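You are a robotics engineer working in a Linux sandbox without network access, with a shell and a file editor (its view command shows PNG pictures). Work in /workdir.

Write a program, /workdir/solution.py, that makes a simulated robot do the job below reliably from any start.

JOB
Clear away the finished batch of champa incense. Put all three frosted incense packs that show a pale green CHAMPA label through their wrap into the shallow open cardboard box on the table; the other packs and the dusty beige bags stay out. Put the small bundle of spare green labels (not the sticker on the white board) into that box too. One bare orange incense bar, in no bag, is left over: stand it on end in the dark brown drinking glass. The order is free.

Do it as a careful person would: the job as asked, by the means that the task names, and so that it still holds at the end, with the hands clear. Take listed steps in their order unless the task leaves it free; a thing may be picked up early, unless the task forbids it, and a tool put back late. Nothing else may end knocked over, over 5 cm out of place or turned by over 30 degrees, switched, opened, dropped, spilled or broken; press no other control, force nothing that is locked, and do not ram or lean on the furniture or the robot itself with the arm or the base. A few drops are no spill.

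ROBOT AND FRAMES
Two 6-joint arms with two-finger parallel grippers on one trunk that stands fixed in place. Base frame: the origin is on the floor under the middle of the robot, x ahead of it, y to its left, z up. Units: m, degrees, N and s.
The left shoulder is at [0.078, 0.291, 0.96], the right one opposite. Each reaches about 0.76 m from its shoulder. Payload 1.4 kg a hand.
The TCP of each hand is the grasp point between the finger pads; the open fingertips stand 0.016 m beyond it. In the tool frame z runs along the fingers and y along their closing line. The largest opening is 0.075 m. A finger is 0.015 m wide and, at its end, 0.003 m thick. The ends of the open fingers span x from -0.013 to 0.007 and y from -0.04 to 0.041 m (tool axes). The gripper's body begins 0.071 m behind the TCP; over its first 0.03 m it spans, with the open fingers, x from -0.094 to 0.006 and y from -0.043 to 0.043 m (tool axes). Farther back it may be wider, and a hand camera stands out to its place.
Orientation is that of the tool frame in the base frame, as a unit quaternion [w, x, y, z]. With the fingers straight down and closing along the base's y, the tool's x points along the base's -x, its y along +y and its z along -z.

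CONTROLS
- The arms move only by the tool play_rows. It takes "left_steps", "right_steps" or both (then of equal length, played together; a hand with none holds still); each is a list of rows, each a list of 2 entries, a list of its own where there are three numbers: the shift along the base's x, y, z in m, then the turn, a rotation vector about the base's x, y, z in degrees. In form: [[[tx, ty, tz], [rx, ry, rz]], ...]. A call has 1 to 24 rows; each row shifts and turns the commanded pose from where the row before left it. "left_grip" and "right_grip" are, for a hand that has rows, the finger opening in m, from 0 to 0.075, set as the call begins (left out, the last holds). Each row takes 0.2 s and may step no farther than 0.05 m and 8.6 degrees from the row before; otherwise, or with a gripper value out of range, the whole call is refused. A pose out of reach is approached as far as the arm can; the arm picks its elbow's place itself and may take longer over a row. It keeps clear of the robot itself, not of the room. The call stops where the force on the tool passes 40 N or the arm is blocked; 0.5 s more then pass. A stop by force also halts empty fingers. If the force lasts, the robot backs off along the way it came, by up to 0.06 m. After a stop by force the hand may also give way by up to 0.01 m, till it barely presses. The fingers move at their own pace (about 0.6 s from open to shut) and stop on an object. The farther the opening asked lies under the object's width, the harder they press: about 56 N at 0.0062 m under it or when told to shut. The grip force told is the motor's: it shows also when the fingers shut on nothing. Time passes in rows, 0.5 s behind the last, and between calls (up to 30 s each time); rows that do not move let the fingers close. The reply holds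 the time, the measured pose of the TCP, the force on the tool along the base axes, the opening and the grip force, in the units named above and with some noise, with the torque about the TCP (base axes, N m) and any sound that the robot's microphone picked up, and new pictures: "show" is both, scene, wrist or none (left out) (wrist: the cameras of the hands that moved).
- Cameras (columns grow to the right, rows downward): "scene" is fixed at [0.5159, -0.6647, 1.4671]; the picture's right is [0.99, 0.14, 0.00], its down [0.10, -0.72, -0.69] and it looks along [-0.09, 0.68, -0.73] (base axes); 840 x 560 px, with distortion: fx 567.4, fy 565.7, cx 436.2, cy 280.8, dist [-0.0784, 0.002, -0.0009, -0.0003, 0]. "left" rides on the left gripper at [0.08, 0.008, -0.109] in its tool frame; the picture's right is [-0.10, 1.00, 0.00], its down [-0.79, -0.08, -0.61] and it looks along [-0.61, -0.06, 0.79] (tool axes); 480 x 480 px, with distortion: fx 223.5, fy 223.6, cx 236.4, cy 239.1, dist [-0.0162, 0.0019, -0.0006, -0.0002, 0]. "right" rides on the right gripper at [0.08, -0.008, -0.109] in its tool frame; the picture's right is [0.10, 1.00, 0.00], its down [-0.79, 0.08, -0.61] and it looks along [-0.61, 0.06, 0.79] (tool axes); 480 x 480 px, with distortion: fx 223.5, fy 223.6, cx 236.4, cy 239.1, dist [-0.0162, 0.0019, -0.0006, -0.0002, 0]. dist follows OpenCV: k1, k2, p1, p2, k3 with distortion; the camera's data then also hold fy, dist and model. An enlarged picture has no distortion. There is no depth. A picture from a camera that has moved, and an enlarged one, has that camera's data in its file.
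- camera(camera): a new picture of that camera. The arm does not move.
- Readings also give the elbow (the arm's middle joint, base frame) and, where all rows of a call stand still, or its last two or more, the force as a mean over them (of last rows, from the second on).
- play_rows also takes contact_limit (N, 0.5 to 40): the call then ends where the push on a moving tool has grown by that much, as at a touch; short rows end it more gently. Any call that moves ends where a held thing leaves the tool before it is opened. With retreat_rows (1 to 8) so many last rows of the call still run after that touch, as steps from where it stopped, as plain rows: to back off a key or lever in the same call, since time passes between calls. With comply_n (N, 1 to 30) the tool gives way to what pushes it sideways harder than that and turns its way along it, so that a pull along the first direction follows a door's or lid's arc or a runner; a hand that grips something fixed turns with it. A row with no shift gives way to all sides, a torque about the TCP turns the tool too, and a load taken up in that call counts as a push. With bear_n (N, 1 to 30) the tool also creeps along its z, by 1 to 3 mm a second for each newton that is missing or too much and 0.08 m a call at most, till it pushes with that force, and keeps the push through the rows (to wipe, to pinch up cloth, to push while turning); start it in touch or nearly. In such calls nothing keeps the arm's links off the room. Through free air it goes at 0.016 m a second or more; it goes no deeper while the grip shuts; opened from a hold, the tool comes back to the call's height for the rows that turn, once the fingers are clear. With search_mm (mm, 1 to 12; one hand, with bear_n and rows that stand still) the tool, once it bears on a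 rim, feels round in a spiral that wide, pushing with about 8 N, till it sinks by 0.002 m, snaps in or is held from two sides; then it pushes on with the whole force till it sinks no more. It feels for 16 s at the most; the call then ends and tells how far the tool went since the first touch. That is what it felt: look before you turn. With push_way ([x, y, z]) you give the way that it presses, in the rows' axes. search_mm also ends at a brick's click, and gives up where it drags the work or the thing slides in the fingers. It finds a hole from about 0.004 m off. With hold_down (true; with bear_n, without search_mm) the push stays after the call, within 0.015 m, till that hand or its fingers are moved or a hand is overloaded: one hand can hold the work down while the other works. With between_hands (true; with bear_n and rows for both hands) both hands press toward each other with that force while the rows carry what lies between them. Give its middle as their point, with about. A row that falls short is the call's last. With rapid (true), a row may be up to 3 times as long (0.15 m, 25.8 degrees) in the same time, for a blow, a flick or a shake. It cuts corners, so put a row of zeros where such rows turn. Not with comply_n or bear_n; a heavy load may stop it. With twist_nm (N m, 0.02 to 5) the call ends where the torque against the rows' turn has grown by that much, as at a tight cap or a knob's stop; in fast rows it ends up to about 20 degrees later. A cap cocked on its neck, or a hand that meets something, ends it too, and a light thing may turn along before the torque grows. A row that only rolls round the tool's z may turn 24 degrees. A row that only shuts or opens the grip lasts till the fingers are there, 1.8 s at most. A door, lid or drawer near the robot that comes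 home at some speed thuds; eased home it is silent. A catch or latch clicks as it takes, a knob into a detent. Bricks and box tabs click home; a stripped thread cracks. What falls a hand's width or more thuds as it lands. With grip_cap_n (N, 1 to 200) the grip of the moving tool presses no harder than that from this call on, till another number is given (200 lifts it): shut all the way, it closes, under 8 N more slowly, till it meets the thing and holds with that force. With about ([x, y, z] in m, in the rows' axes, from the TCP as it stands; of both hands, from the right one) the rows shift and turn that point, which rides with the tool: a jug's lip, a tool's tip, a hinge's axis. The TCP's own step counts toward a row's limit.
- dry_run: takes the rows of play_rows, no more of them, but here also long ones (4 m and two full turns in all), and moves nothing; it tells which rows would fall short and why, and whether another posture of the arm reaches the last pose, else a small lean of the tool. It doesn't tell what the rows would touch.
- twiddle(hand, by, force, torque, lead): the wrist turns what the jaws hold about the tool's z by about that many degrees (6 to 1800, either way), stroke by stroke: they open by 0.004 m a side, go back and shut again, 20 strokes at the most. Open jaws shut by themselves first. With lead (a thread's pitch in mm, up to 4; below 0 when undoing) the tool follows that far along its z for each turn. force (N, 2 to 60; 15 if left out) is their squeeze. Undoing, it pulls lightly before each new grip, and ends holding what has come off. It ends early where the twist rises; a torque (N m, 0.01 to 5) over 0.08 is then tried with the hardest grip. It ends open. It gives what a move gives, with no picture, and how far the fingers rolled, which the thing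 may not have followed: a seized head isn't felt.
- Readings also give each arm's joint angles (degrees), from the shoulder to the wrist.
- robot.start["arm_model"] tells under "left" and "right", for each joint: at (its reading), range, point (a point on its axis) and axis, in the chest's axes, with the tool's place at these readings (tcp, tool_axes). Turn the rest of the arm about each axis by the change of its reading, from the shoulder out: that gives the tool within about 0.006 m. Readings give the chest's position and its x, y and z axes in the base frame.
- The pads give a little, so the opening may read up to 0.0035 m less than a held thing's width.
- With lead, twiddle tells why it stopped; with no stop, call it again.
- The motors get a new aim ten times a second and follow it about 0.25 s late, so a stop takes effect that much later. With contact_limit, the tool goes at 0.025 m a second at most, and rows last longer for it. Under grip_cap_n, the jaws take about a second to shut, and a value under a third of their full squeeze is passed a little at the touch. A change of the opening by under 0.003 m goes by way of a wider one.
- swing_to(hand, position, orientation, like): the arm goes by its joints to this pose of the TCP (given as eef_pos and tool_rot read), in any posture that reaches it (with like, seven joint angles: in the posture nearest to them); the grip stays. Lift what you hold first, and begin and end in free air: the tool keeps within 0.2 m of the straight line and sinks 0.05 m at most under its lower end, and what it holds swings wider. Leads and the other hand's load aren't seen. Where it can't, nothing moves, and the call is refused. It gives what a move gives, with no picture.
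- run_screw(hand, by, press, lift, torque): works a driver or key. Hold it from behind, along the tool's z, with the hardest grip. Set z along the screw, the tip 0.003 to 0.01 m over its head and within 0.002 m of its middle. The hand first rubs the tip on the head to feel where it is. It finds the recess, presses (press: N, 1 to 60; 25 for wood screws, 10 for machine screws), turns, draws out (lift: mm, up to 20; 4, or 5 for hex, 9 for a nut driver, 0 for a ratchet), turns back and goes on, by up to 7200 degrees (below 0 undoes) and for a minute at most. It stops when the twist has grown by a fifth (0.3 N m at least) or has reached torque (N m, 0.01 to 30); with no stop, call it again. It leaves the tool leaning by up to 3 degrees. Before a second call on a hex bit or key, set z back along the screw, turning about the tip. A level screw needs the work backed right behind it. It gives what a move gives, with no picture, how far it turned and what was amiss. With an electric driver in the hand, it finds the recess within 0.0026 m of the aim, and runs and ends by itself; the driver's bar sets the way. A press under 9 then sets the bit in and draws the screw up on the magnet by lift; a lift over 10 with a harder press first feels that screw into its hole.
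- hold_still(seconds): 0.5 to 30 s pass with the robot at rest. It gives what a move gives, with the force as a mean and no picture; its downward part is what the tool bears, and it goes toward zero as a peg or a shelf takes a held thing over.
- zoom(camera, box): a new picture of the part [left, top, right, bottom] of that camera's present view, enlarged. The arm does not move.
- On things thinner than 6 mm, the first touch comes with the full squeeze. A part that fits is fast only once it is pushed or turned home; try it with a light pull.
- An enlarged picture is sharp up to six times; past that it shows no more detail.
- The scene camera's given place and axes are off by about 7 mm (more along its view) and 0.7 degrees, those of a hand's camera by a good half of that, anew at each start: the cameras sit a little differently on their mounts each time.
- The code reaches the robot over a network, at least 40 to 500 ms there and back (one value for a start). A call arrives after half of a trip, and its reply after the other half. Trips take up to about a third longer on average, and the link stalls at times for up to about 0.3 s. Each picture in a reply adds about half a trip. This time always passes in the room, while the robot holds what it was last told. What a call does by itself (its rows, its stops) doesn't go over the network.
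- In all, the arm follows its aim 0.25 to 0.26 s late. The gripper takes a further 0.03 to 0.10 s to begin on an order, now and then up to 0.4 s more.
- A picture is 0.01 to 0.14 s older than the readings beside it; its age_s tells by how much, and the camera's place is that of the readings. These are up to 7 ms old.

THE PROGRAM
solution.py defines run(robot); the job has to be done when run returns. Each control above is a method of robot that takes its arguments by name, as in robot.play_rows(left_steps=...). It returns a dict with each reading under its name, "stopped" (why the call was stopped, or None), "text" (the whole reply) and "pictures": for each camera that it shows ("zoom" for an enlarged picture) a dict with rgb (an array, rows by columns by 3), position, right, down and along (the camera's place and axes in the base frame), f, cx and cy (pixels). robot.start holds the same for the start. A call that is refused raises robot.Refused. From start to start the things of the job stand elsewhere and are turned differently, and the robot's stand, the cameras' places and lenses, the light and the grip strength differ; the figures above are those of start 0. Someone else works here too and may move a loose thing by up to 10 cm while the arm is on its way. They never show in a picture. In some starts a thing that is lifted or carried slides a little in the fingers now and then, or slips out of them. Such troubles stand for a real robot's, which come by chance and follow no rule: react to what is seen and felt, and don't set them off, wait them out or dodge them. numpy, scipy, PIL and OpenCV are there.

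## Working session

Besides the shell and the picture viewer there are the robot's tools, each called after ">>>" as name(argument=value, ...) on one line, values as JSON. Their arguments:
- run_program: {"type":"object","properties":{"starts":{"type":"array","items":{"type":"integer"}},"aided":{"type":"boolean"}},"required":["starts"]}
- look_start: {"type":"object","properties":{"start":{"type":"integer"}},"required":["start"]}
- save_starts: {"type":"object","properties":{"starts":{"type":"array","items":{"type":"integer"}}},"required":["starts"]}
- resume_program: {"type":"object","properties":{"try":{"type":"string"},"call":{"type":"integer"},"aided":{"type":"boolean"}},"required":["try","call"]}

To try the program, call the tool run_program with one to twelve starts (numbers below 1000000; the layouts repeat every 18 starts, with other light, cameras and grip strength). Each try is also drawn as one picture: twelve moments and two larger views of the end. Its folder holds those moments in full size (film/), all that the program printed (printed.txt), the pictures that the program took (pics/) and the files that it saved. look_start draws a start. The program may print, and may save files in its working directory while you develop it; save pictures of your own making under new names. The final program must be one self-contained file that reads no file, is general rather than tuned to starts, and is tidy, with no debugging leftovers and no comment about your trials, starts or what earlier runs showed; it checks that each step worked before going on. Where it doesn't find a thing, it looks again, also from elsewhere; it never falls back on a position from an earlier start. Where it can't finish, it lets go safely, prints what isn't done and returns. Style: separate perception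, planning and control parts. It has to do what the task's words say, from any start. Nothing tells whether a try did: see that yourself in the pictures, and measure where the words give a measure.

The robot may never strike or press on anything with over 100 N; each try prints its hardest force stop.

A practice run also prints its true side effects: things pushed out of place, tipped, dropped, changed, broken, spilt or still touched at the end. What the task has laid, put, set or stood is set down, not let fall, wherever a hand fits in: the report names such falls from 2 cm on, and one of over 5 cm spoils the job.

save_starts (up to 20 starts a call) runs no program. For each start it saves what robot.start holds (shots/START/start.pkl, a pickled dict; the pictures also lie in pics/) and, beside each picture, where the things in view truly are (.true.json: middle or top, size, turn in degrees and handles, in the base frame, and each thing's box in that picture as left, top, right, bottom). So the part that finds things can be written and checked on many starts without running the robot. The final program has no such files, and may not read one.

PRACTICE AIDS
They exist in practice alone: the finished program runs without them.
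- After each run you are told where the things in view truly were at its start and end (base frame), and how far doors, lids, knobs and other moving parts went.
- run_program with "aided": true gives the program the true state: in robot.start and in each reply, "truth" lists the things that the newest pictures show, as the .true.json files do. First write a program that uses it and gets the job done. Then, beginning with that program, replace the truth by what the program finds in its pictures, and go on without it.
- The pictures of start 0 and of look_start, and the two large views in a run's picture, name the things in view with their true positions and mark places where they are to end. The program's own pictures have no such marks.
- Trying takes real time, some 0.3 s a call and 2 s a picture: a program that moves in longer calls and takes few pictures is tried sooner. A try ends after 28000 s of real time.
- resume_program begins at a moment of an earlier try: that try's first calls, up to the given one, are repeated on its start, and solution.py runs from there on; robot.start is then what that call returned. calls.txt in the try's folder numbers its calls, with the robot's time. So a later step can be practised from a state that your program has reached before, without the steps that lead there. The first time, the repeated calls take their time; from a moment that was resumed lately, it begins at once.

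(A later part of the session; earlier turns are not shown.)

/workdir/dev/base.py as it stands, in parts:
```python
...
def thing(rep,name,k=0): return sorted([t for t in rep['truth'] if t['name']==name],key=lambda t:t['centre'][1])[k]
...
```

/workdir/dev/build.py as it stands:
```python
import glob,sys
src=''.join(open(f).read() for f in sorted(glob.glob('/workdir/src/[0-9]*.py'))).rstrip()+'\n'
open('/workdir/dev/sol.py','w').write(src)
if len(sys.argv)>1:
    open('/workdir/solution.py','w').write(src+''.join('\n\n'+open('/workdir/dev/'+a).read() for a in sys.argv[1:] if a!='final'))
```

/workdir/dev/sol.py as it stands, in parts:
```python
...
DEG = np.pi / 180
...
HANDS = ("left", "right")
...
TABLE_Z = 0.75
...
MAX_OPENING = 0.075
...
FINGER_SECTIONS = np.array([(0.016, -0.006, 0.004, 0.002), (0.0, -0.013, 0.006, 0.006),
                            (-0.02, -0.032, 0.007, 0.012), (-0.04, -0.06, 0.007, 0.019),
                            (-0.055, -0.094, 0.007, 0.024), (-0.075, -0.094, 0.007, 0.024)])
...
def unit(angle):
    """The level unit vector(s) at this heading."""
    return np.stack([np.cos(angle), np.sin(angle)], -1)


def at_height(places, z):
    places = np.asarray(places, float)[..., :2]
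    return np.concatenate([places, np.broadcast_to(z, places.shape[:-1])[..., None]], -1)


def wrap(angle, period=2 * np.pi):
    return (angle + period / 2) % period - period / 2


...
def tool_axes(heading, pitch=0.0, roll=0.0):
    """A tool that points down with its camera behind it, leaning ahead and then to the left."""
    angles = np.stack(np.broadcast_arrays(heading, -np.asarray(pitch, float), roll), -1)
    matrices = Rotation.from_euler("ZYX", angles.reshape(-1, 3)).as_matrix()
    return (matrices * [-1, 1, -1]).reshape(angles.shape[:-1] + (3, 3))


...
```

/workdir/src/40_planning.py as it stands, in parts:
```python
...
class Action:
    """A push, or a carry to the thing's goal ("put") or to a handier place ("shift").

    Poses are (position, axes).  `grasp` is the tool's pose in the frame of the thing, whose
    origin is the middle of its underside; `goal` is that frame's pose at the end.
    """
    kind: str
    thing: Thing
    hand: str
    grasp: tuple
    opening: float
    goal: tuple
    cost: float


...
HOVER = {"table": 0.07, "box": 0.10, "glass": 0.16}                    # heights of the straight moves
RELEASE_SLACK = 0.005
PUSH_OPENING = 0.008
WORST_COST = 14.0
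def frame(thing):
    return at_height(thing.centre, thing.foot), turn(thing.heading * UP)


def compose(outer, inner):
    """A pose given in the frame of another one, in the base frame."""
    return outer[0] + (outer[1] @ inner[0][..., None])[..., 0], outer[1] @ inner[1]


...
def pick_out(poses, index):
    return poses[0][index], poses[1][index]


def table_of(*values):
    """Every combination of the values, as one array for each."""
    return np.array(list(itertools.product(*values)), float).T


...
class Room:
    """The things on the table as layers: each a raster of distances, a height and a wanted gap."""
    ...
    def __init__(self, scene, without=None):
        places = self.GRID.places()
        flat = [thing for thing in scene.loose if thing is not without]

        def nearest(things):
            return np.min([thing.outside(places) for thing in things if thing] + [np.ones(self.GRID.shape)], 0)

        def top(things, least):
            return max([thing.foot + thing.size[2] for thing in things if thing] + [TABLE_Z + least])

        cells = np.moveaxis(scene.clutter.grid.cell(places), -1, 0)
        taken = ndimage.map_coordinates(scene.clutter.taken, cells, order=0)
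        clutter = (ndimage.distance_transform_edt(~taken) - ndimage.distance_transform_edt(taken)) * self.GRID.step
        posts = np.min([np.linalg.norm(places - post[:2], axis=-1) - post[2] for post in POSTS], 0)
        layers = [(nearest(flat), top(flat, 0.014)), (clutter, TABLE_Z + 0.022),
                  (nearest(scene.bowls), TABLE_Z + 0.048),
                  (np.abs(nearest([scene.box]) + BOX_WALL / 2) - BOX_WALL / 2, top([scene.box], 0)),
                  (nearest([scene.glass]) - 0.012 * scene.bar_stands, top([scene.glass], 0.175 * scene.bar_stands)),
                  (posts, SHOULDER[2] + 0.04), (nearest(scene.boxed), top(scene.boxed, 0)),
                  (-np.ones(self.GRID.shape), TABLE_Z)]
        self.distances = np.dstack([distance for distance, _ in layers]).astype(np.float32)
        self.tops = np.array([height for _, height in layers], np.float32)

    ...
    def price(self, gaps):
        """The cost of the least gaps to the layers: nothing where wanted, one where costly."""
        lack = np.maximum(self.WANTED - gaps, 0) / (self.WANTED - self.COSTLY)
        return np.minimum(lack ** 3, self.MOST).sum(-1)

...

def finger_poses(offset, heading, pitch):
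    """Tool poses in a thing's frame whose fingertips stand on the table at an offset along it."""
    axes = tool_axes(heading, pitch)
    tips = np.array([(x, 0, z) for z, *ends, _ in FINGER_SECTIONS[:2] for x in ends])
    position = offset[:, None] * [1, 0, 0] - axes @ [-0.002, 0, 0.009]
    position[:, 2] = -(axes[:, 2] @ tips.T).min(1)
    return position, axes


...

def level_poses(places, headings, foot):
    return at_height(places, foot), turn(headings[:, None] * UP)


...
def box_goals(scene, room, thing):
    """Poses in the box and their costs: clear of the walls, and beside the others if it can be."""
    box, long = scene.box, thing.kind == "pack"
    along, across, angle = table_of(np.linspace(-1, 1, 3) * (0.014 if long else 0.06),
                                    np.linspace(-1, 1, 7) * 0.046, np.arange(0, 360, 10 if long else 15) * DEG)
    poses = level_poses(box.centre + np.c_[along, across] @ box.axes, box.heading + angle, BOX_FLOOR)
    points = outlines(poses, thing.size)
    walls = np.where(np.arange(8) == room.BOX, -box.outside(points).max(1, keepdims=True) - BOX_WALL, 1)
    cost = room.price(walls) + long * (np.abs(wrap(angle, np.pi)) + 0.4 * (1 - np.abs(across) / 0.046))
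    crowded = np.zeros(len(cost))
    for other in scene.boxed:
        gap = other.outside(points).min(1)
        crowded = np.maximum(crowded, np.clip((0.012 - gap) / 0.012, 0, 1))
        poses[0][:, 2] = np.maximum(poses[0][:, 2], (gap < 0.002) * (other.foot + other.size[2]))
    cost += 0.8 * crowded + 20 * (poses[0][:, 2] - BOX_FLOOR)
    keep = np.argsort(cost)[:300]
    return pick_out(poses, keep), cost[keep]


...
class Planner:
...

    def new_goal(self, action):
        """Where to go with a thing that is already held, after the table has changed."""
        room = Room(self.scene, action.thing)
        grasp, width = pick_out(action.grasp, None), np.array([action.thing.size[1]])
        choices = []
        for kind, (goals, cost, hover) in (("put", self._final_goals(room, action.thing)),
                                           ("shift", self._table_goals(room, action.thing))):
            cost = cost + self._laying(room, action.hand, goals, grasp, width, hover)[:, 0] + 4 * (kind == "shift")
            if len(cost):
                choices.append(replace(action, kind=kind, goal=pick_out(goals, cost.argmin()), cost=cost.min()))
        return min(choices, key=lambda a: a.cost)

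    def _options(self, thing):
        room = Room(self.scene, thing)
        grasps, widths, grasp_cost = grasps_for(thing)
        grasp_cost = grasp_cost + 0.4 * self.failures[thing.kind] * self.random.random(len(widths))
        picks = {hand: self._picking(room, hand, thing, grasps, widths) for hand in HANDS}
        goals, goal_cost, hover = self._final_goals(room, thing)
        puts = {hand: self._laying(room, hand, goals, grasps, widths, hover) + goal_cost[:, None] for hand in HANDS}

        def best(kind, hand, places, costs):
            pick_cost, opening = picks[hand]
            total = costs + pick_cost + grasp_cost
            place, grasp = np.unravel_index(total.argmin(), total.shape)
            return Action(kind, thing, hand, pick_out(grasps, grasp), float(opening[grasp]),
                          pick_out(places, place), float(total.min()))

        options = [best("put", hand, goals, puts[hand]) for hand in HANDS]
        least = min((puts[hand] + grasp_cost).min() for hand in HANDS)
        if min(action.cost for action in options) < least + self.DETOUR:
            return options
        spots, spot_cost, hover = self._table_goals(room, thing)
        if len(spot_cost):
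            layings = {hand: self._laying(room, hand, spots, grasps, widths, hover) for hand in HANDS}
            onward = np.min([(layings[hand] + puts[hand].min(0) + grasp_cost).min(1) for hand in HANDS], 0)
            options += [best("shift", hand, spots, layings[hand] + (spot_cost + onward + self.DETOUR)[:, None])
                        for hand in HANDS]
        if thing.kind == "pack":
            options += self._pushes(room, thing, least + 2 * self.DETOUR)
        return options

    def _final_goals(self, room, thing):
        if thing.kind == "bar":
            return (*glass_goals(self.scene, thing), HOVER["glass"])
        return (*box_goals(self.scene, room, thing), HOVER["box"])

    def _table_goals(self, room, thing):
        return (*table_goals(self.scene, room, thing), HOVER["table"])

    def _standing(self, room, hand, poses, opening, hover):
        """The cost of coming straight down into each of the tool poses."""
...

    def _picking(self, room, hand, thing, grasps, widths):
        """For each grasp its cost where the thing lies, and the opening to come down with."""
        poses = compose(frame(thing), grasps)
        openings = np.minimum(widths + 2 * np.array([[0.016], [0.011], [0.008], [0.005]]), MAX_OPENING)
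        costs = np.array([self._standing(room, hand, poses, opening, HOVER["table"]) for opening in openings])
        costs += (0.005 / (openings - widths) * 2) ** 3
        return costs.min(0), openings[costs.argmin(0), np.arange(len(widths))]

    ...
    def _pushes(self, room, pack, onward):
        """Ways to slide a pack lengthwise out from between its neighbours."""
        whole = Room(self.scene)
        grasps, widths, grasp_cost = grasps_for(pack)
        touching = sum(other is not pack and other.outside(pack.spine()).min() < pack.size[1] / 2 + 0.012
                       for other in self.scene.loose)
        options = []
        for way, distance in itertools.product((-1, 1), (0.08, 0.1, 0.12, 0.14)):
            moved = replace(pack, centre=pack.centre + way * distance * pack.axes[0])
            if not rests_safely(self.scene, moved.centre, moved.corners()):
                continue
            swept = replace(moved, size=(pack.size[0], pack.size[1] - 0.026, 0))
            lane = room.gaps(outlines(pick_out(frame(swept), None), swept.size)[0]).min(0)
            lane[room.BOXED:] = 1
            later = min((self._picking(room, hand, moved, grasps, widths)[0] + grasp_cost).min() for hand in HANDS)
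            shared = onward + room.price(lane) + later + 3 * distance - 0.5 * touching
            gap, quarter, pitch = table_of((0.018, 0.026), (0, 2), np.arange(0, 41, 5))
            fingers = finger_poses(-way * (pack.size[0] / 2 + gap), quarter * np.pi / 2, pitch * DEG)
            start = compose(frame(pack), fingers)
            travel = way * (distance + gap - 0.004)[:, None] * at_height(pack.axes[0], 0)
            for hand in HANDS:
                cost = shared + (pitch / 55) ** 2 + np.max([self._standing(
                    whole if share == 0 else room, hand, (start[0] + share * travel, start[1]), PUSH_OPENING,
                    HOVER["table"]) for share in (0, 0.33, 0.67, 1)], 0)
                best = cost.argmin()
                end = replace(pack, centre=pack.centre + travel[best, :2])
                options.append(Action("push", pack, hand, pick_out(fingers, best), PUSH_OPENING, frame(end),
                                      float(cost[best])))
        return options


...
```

View /workdir/pics/m.png

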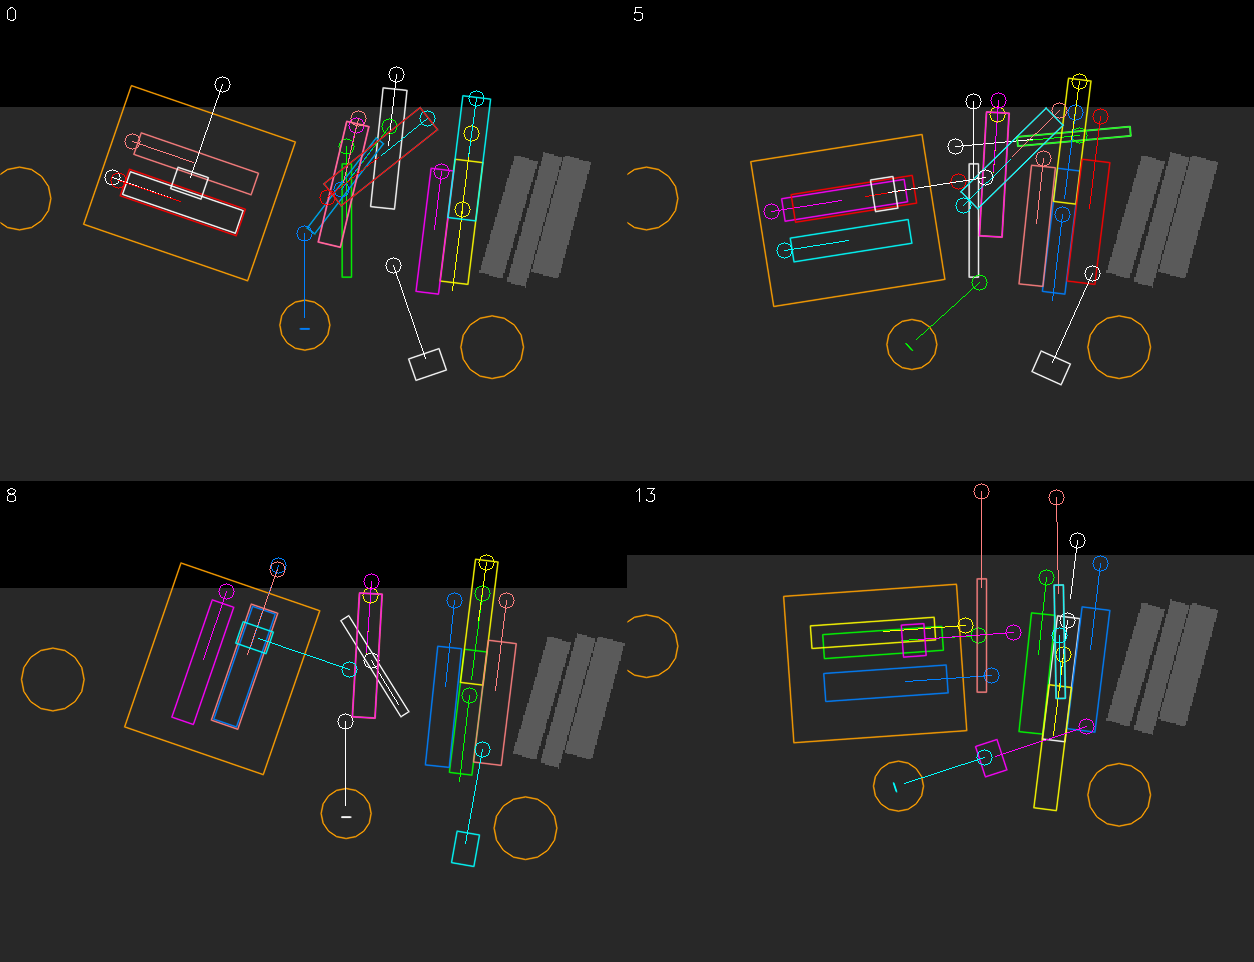

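```bash
cd /workdir; python - <<'E'
p='src/40_planning.py'; s=open(p).read()
a=s.index('def finger_poses'); b=s.index('def level_poses')
s=s[:a]+'''def finger_poses(places, heading, pitch, roll=0.0):
    """Tool poses whose fingertips stand on the table at the places of a thing's frame."""
    axes = tool_axes(heading, pitch, roll)
    tips = np.array([(x, 0, z) for z, *ends, _ in FINGER_SECTIONS[:2] for x in ends])
    position = at_height(places, 0) - axes @ [-0.002, 0, 0.009]
    position[:, 2] = -(axes[:, 2] @ tips.T).min(1)
    return position, axes


@dataclass(frozen=True)
class Grasps:
    """Ways to pinch a thing: the tool's poses in its frame, the widths pinched, and their costs."""
    poses: tuple
    widths: np.ndarray
    costs: np.ndarray

    # For each kind the distances from its middle with their costs, and degrees of (skew, side lean).
    OFFSETS = {"pack": {0.0: 0.0, 0.012: 0.1, 0.024: 0.4, 0.034: 1.0}, "bundle": {0.0: 0.0, 0.007: 0.5},
               "bar": {0.0: 0.0, 0.03: 0.05, 0.058: 0.1, 0.064: 0.3, 0.07: 1.0}}
    SLANTS = {"pack": ((0, 7),), "bundle": ((9, 0), (18, 0)), "bar": ((0, 11), (0, 20))}

    @classmethod
    def of(cls, thing, plain=False):
        offsets = cls.OFFSETS[thing.kind]
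        slants = [(0, 0)] + [(s * a, s * b) for a, b in cls.SLANTS[thing.kind] for s in (-1, 1) if not plain]
        offset, quarter, pitch, slant = table_of(
            sorted({*offsets, *(-o for o in offsets)}), range(0, 4, 1 if thing.kind == "bundle" else 2),
            np.arange(-21, 52, 3 if thing.kind == "bundle" and not plain else 6), range(len(slants)))
        skew, roll = np.array(slants)[slant.astype(int)].T * DEG
        heading = quarter * np.pi / 2
        costs = np.array([offsets[abs(o)] for o in offset]) + (pitch / 55) ** 2 + (skew / 0.3) ** 2 + np.abs(roll)
        widths = np.where(quarter % 2, *thing.size[:2]) + 0.016 * np.abs(skew)
        return cls(finger_poses(offset[:, None] * unit(heading), heading + skew, pitch * DEG, roll), widths, costs)

    def some(self, index):
        return Grasps(pick_out(self.poses, index), self.widths[index], self.costs[index])


'''+s[b:]
a=s.index('    def new_goal'); b=s.index('    def _final_goals')
s=s[:a]+'''    def new_goal(self, action):
        """Where to go with a thing that is already held, after the table has changed."""
        room = Room(self.scene, action.thing)
        held = Grasps(pick_out(action.grasp, None), np.array([action.width]), np.zeros(1))
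        choices = []
        for kind, (goals, cost, hover) in (("put", self._final_goals(room, action.thing)),
                                           ("shift", self._table_goals(room, action.thing))):
            cost = cost + self._laying(room, action.hand, goals, held, hover)[:, 0] + 4 * (kind == "shift")
            if len(cost):
                choices.append(replace(action, kind=kind, goal=pick_out(goals, cost.argmin()), cost=cost.min()))
        return min(choices, key=lambda a: a.cost)

    def _options(self, thing):
        room, plain = Room(self.scene, thing), Grasps.of(thing, plain=True)
        picks = {hand: self._good_picks(room, hand, thing) for hand in HANDS}

        def carries(kind, goals, goal_costs, hover):
            for hand, (grasps, openings) in picks.items():
                costs = self._laying(room, hand, goals, grasps, hover) + goal_costs[:, None]
                if np.isfinite(costs).any():
                    goal, grasp = np.unravel_index(costs.argmin(), costs.shape)
                    yield Action(kind, thing, hand, pick_out(grasps.poses, grasp), float(grasps.widths[grasp]),
                                 float(openings[grasp]), pick_out(goals, goal), float(costs.min()))

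        goals, goal_costs, hover = self._final_goals(room, thing)
        options = list(carries("put", goals, goal_costs, hover))
        puts = {hand: (self._laying(room, hand, goals, plain, hover) + goal_costs[:, None]).min(0) for hand in HANDS}
        least = min(costs.min() for costs in puts.values())
        if any(action.cost < least + self.DETOUR for action in options):
            return options
        spots, spot_costs, hover = self._table_goals(room, thing)
        onward = np.min([(self._laying(room, hand, spots, replace(plain, costs=puts[hand]), hover)).min(1)
                         for hand in HANDS], 0)
        options += carries("shift", spots, spot_costs + onward + self.DETOUR, hover)
        if thing.kind == "pack":
            options += self._pushes(room, thing, least + 2 * self.DETOUR)
        return options

'''+s[b:]
a=s.index('    def _picking'); b=s.index('        touching = sum(')
s=s[:a]+'''    def _picking(self, room, hand, thing, grasps):
        """For each grasp its cost where the thing lies, and the opening to come down with."""
        poses = compose(frame(thing), grasps.poses)
        openings = np.minimum(grasps.widths + 2 * np.array([[0.016], [0.011], [0.008], [0.005]]), MAX_OPENING)
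        costs = np.array([self._standing(room, hand, poses, opening, HOVER["table"]) for opening in openings])
        upper_tip = (openings + grasps.widths) / 2 * poses[1][:, 2, 1]
        costs += grasps.costs + (0.01 / (openings - grasps.widths)) ** 3 + (upper_tip / 0.005) ** 2
        return costs.min(0), openings[costs.argmin(0), np.arange(len(grasps.widths))]

    def _good_picks(self, room, hand, thing):
        """The grasps worth a closer look, with their openings; after failures the choice is shaken up."""
        grasps = Grasps.of(thing)
        costs, openings = self._picking(room, hand, thing, grasps)
        costs += 0.4 * self.failures[thing.kind] * self.random.random(len(costs))
        good = np.argsort(costs)[:min(250, (costs < min(costs.min() + 2.5, WORST_COST)).sum())]
        return replace(grasps, costs=costs).some(good), openings[good]

    def _laying(self, room, hand, goals, grasps, hover):
        """The cost of each goal (rows) with each grasp (columns)."""
        poses = compose(pick_out(goals, np.s_[:, None]), grasps.poses)
        return self._standing(room, hand, poses, grasps.widths + 2 * RELEASE_SLACK, hover) + grasps.costs

    def _pushes(self, room, pack, onward):
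        """Ways to slide a pack lengthwise out from between its neighbours."""
        whole, plain = Room(self.scene), Grasps.of(pack, plain=True)
'''+s[b:]
s=s.replace("later = min((self._picking(room, hand, moved, grasps, widths)[0] + grasp_cost).min() for hand in HANDS)","later = min(self._picking(room, hand, moved, plain)[0].min() for hand in HANDS)")
s=s.replace("fingers = finger_poses(-way * (pack.size[0] / 2 + gap), quarter","fingers = finger_poses(np.outer(pack.size[0] / 2 + gap, (-way, 0)), quarter")
s=s.replace('''pick_out(fingers, best), PUSH_OPENING, frame(end),
                                      float(cost[best])))''','''pick_out(fingers, best), 0.0, PUSH_OPENING,
                                      frame(end), float(cost[best])))''')
s=s.replace('''    grasp: tuple
    opening''','''    grasp: tuple
    width: float                             # of the thing between the fingers
    opening''')
s=s.replace("(nearest(scene.bowls), TABLE_Z + 0.048)","(nearest(scene.bowls), top(scene.bowls, 0) + 0.002)")
s=s.replace('''    cost = room.price(walls) + long * (np.abs(wrap(angle, np.pi)) + 0.4 * (1 - np.abs(across) / 0.046))
''','''    lane = 0.046 if len(scene.boxed) < 2 else 0.0
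    cost = room.price(walls) + long * (np.abs(wrap(angle, np.pi)) + 12 * np.abs(np.abs(across) - lane))
''')
open(p,'w').write(s)
E
cd dev; python build.py; python t17.py "range(0,18,2)" > ../pics/a.txt 2>&1 & python t17.py "range(1,18,2)" > ../pics/b.txt 2>&1; wait; cat ../pics/a.txt ../pics/b.txt | sed -E 's/\| (put|shift):pac[^|]*//g'
```

```text
0 51s  put:pac:r p9 o-3 w68 c0.2 | shift:bar:l p3 o-32 w46 c3.1 | put:bar:r p-9 o-69 w46 c1.8 | push:pac:l p20 o105 w8 c2.6 | put:bun:l p45 o-0 w64 c5.0
2 39s  put:bar:l p-3 o68 w46 c1.8 | push:pac:l p10 o106 w8 c2.5 | put:bun:l p42 o-14 w53 c3.5
4 49s  put:bar:l p-9 o69 w46 c1.8 | push:pac:l p-0 o109 w8 c2.1 | put:bun:l p21 o-5 w50 c1.8
6 54s  shift:bar:l p3 o-2 w46 c3.0 | put:bar:l p-9 o69 w46 c1.8 | push:pac:l p-0 o-121 w8 c2.1 | put:bun:l p42 o-7 w69 c2.4
8 41s  put:bar:l p-3 o68 w46 c1.8 | push:pac:l p25 o105 w8 c2.2 | put:bun:l p42 o-7 w49 c6.5
10 36s  put:bar:l p-9 o69 w46 c1.8 | push:pac:l p-0 o-113 w8 c2.0 | put:bun:l p24 o2 w59 c2.7
12 42s  put:bar:r p-9 o-69 w46 c1.8 | push:pac:l p5 o-114 w8 c2.2 | put:bun:l p36 o-7 w66 c1.9
14 40s  put:bar:l p-3 o68 w46 c2.5 | push:pac:l p-0 o-121 w8 c2.0 | put:bun:l p42 o-7 w47 c4.1
16 44s  shift:bar:l p21 o-63 w30 c3.5 | put:bar:r p-3 o68 w46 c1.8 | push:pac:l p10 o107 w8 c2.1 | put:bun:l p27 o-6 w69 c1.7
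1 28s  put:bar:r p-15 o-70 w46 c2.4 | push:pac:l p15 o107 w8 c2.1 | put:bun:l p42 o-8 w56 c2.1
3 78s  shift:bar:l p15 o-4 w46 c3.1 | put:bar:r p-9 o-69 w46 c1.8 | push:pac:l p25 o113 w8 c2.2 | put:bun:l p42 o-1 w61 c4.5
5 54s  shift:bar:r p15 o-62 w36 c3.2 | put:bar:l p-9 o-69 w46 c1.8 | push:pac:l p25 o105 w8 c2.2 | put:bun:l p45 o-0 w58 c9.5
7 45s  put:bar:r p3 o-68 w46 c2.3 | push:pac:l p15 o107 w8 c2.1 | put:bun:l p33 o-2 w63 c5.9
9 65s  put:pac:r p3 o-2 w68 c0.2 | shift:bar:l p3 o-2 w46 c3.0 | put:bar:l p-9 o-69 w46 c1.8 | push:pac:l p10 o106 w8 c2.5 | shift:bun:l p39 o1 w73 c3.7 | put:bun:r p-0 o0 w75 c1.1
11 37s  put:bar:r p-9 o-69 w46 c1.8 | push:pac:l p-0 o-113 w8 c2.0 | put:bun:l p42 o-2 w69 c4.8
13 34s  put:bar:r p-21 o-71 w30 c4.5 | push:pac:l p-0 o-121 w8 c2.1 | put:bun:l p42 o0 w70 c2.3
15 68s  shift:bar:l p3 o-60 w46 c3.1 | put:bar:r p-9 o-69 w46 c1.8 | push:pac:l p25 o105 w8 c2.2 | put:bun:l p42 o-0 w64 c3.5
17 41s  put:bar:r p-9 o-69 w46 c1.9 | push:pac:l p-0 o-121 w8 c2.1 | put:bun:l p39 o-7 w66 c2.0
```

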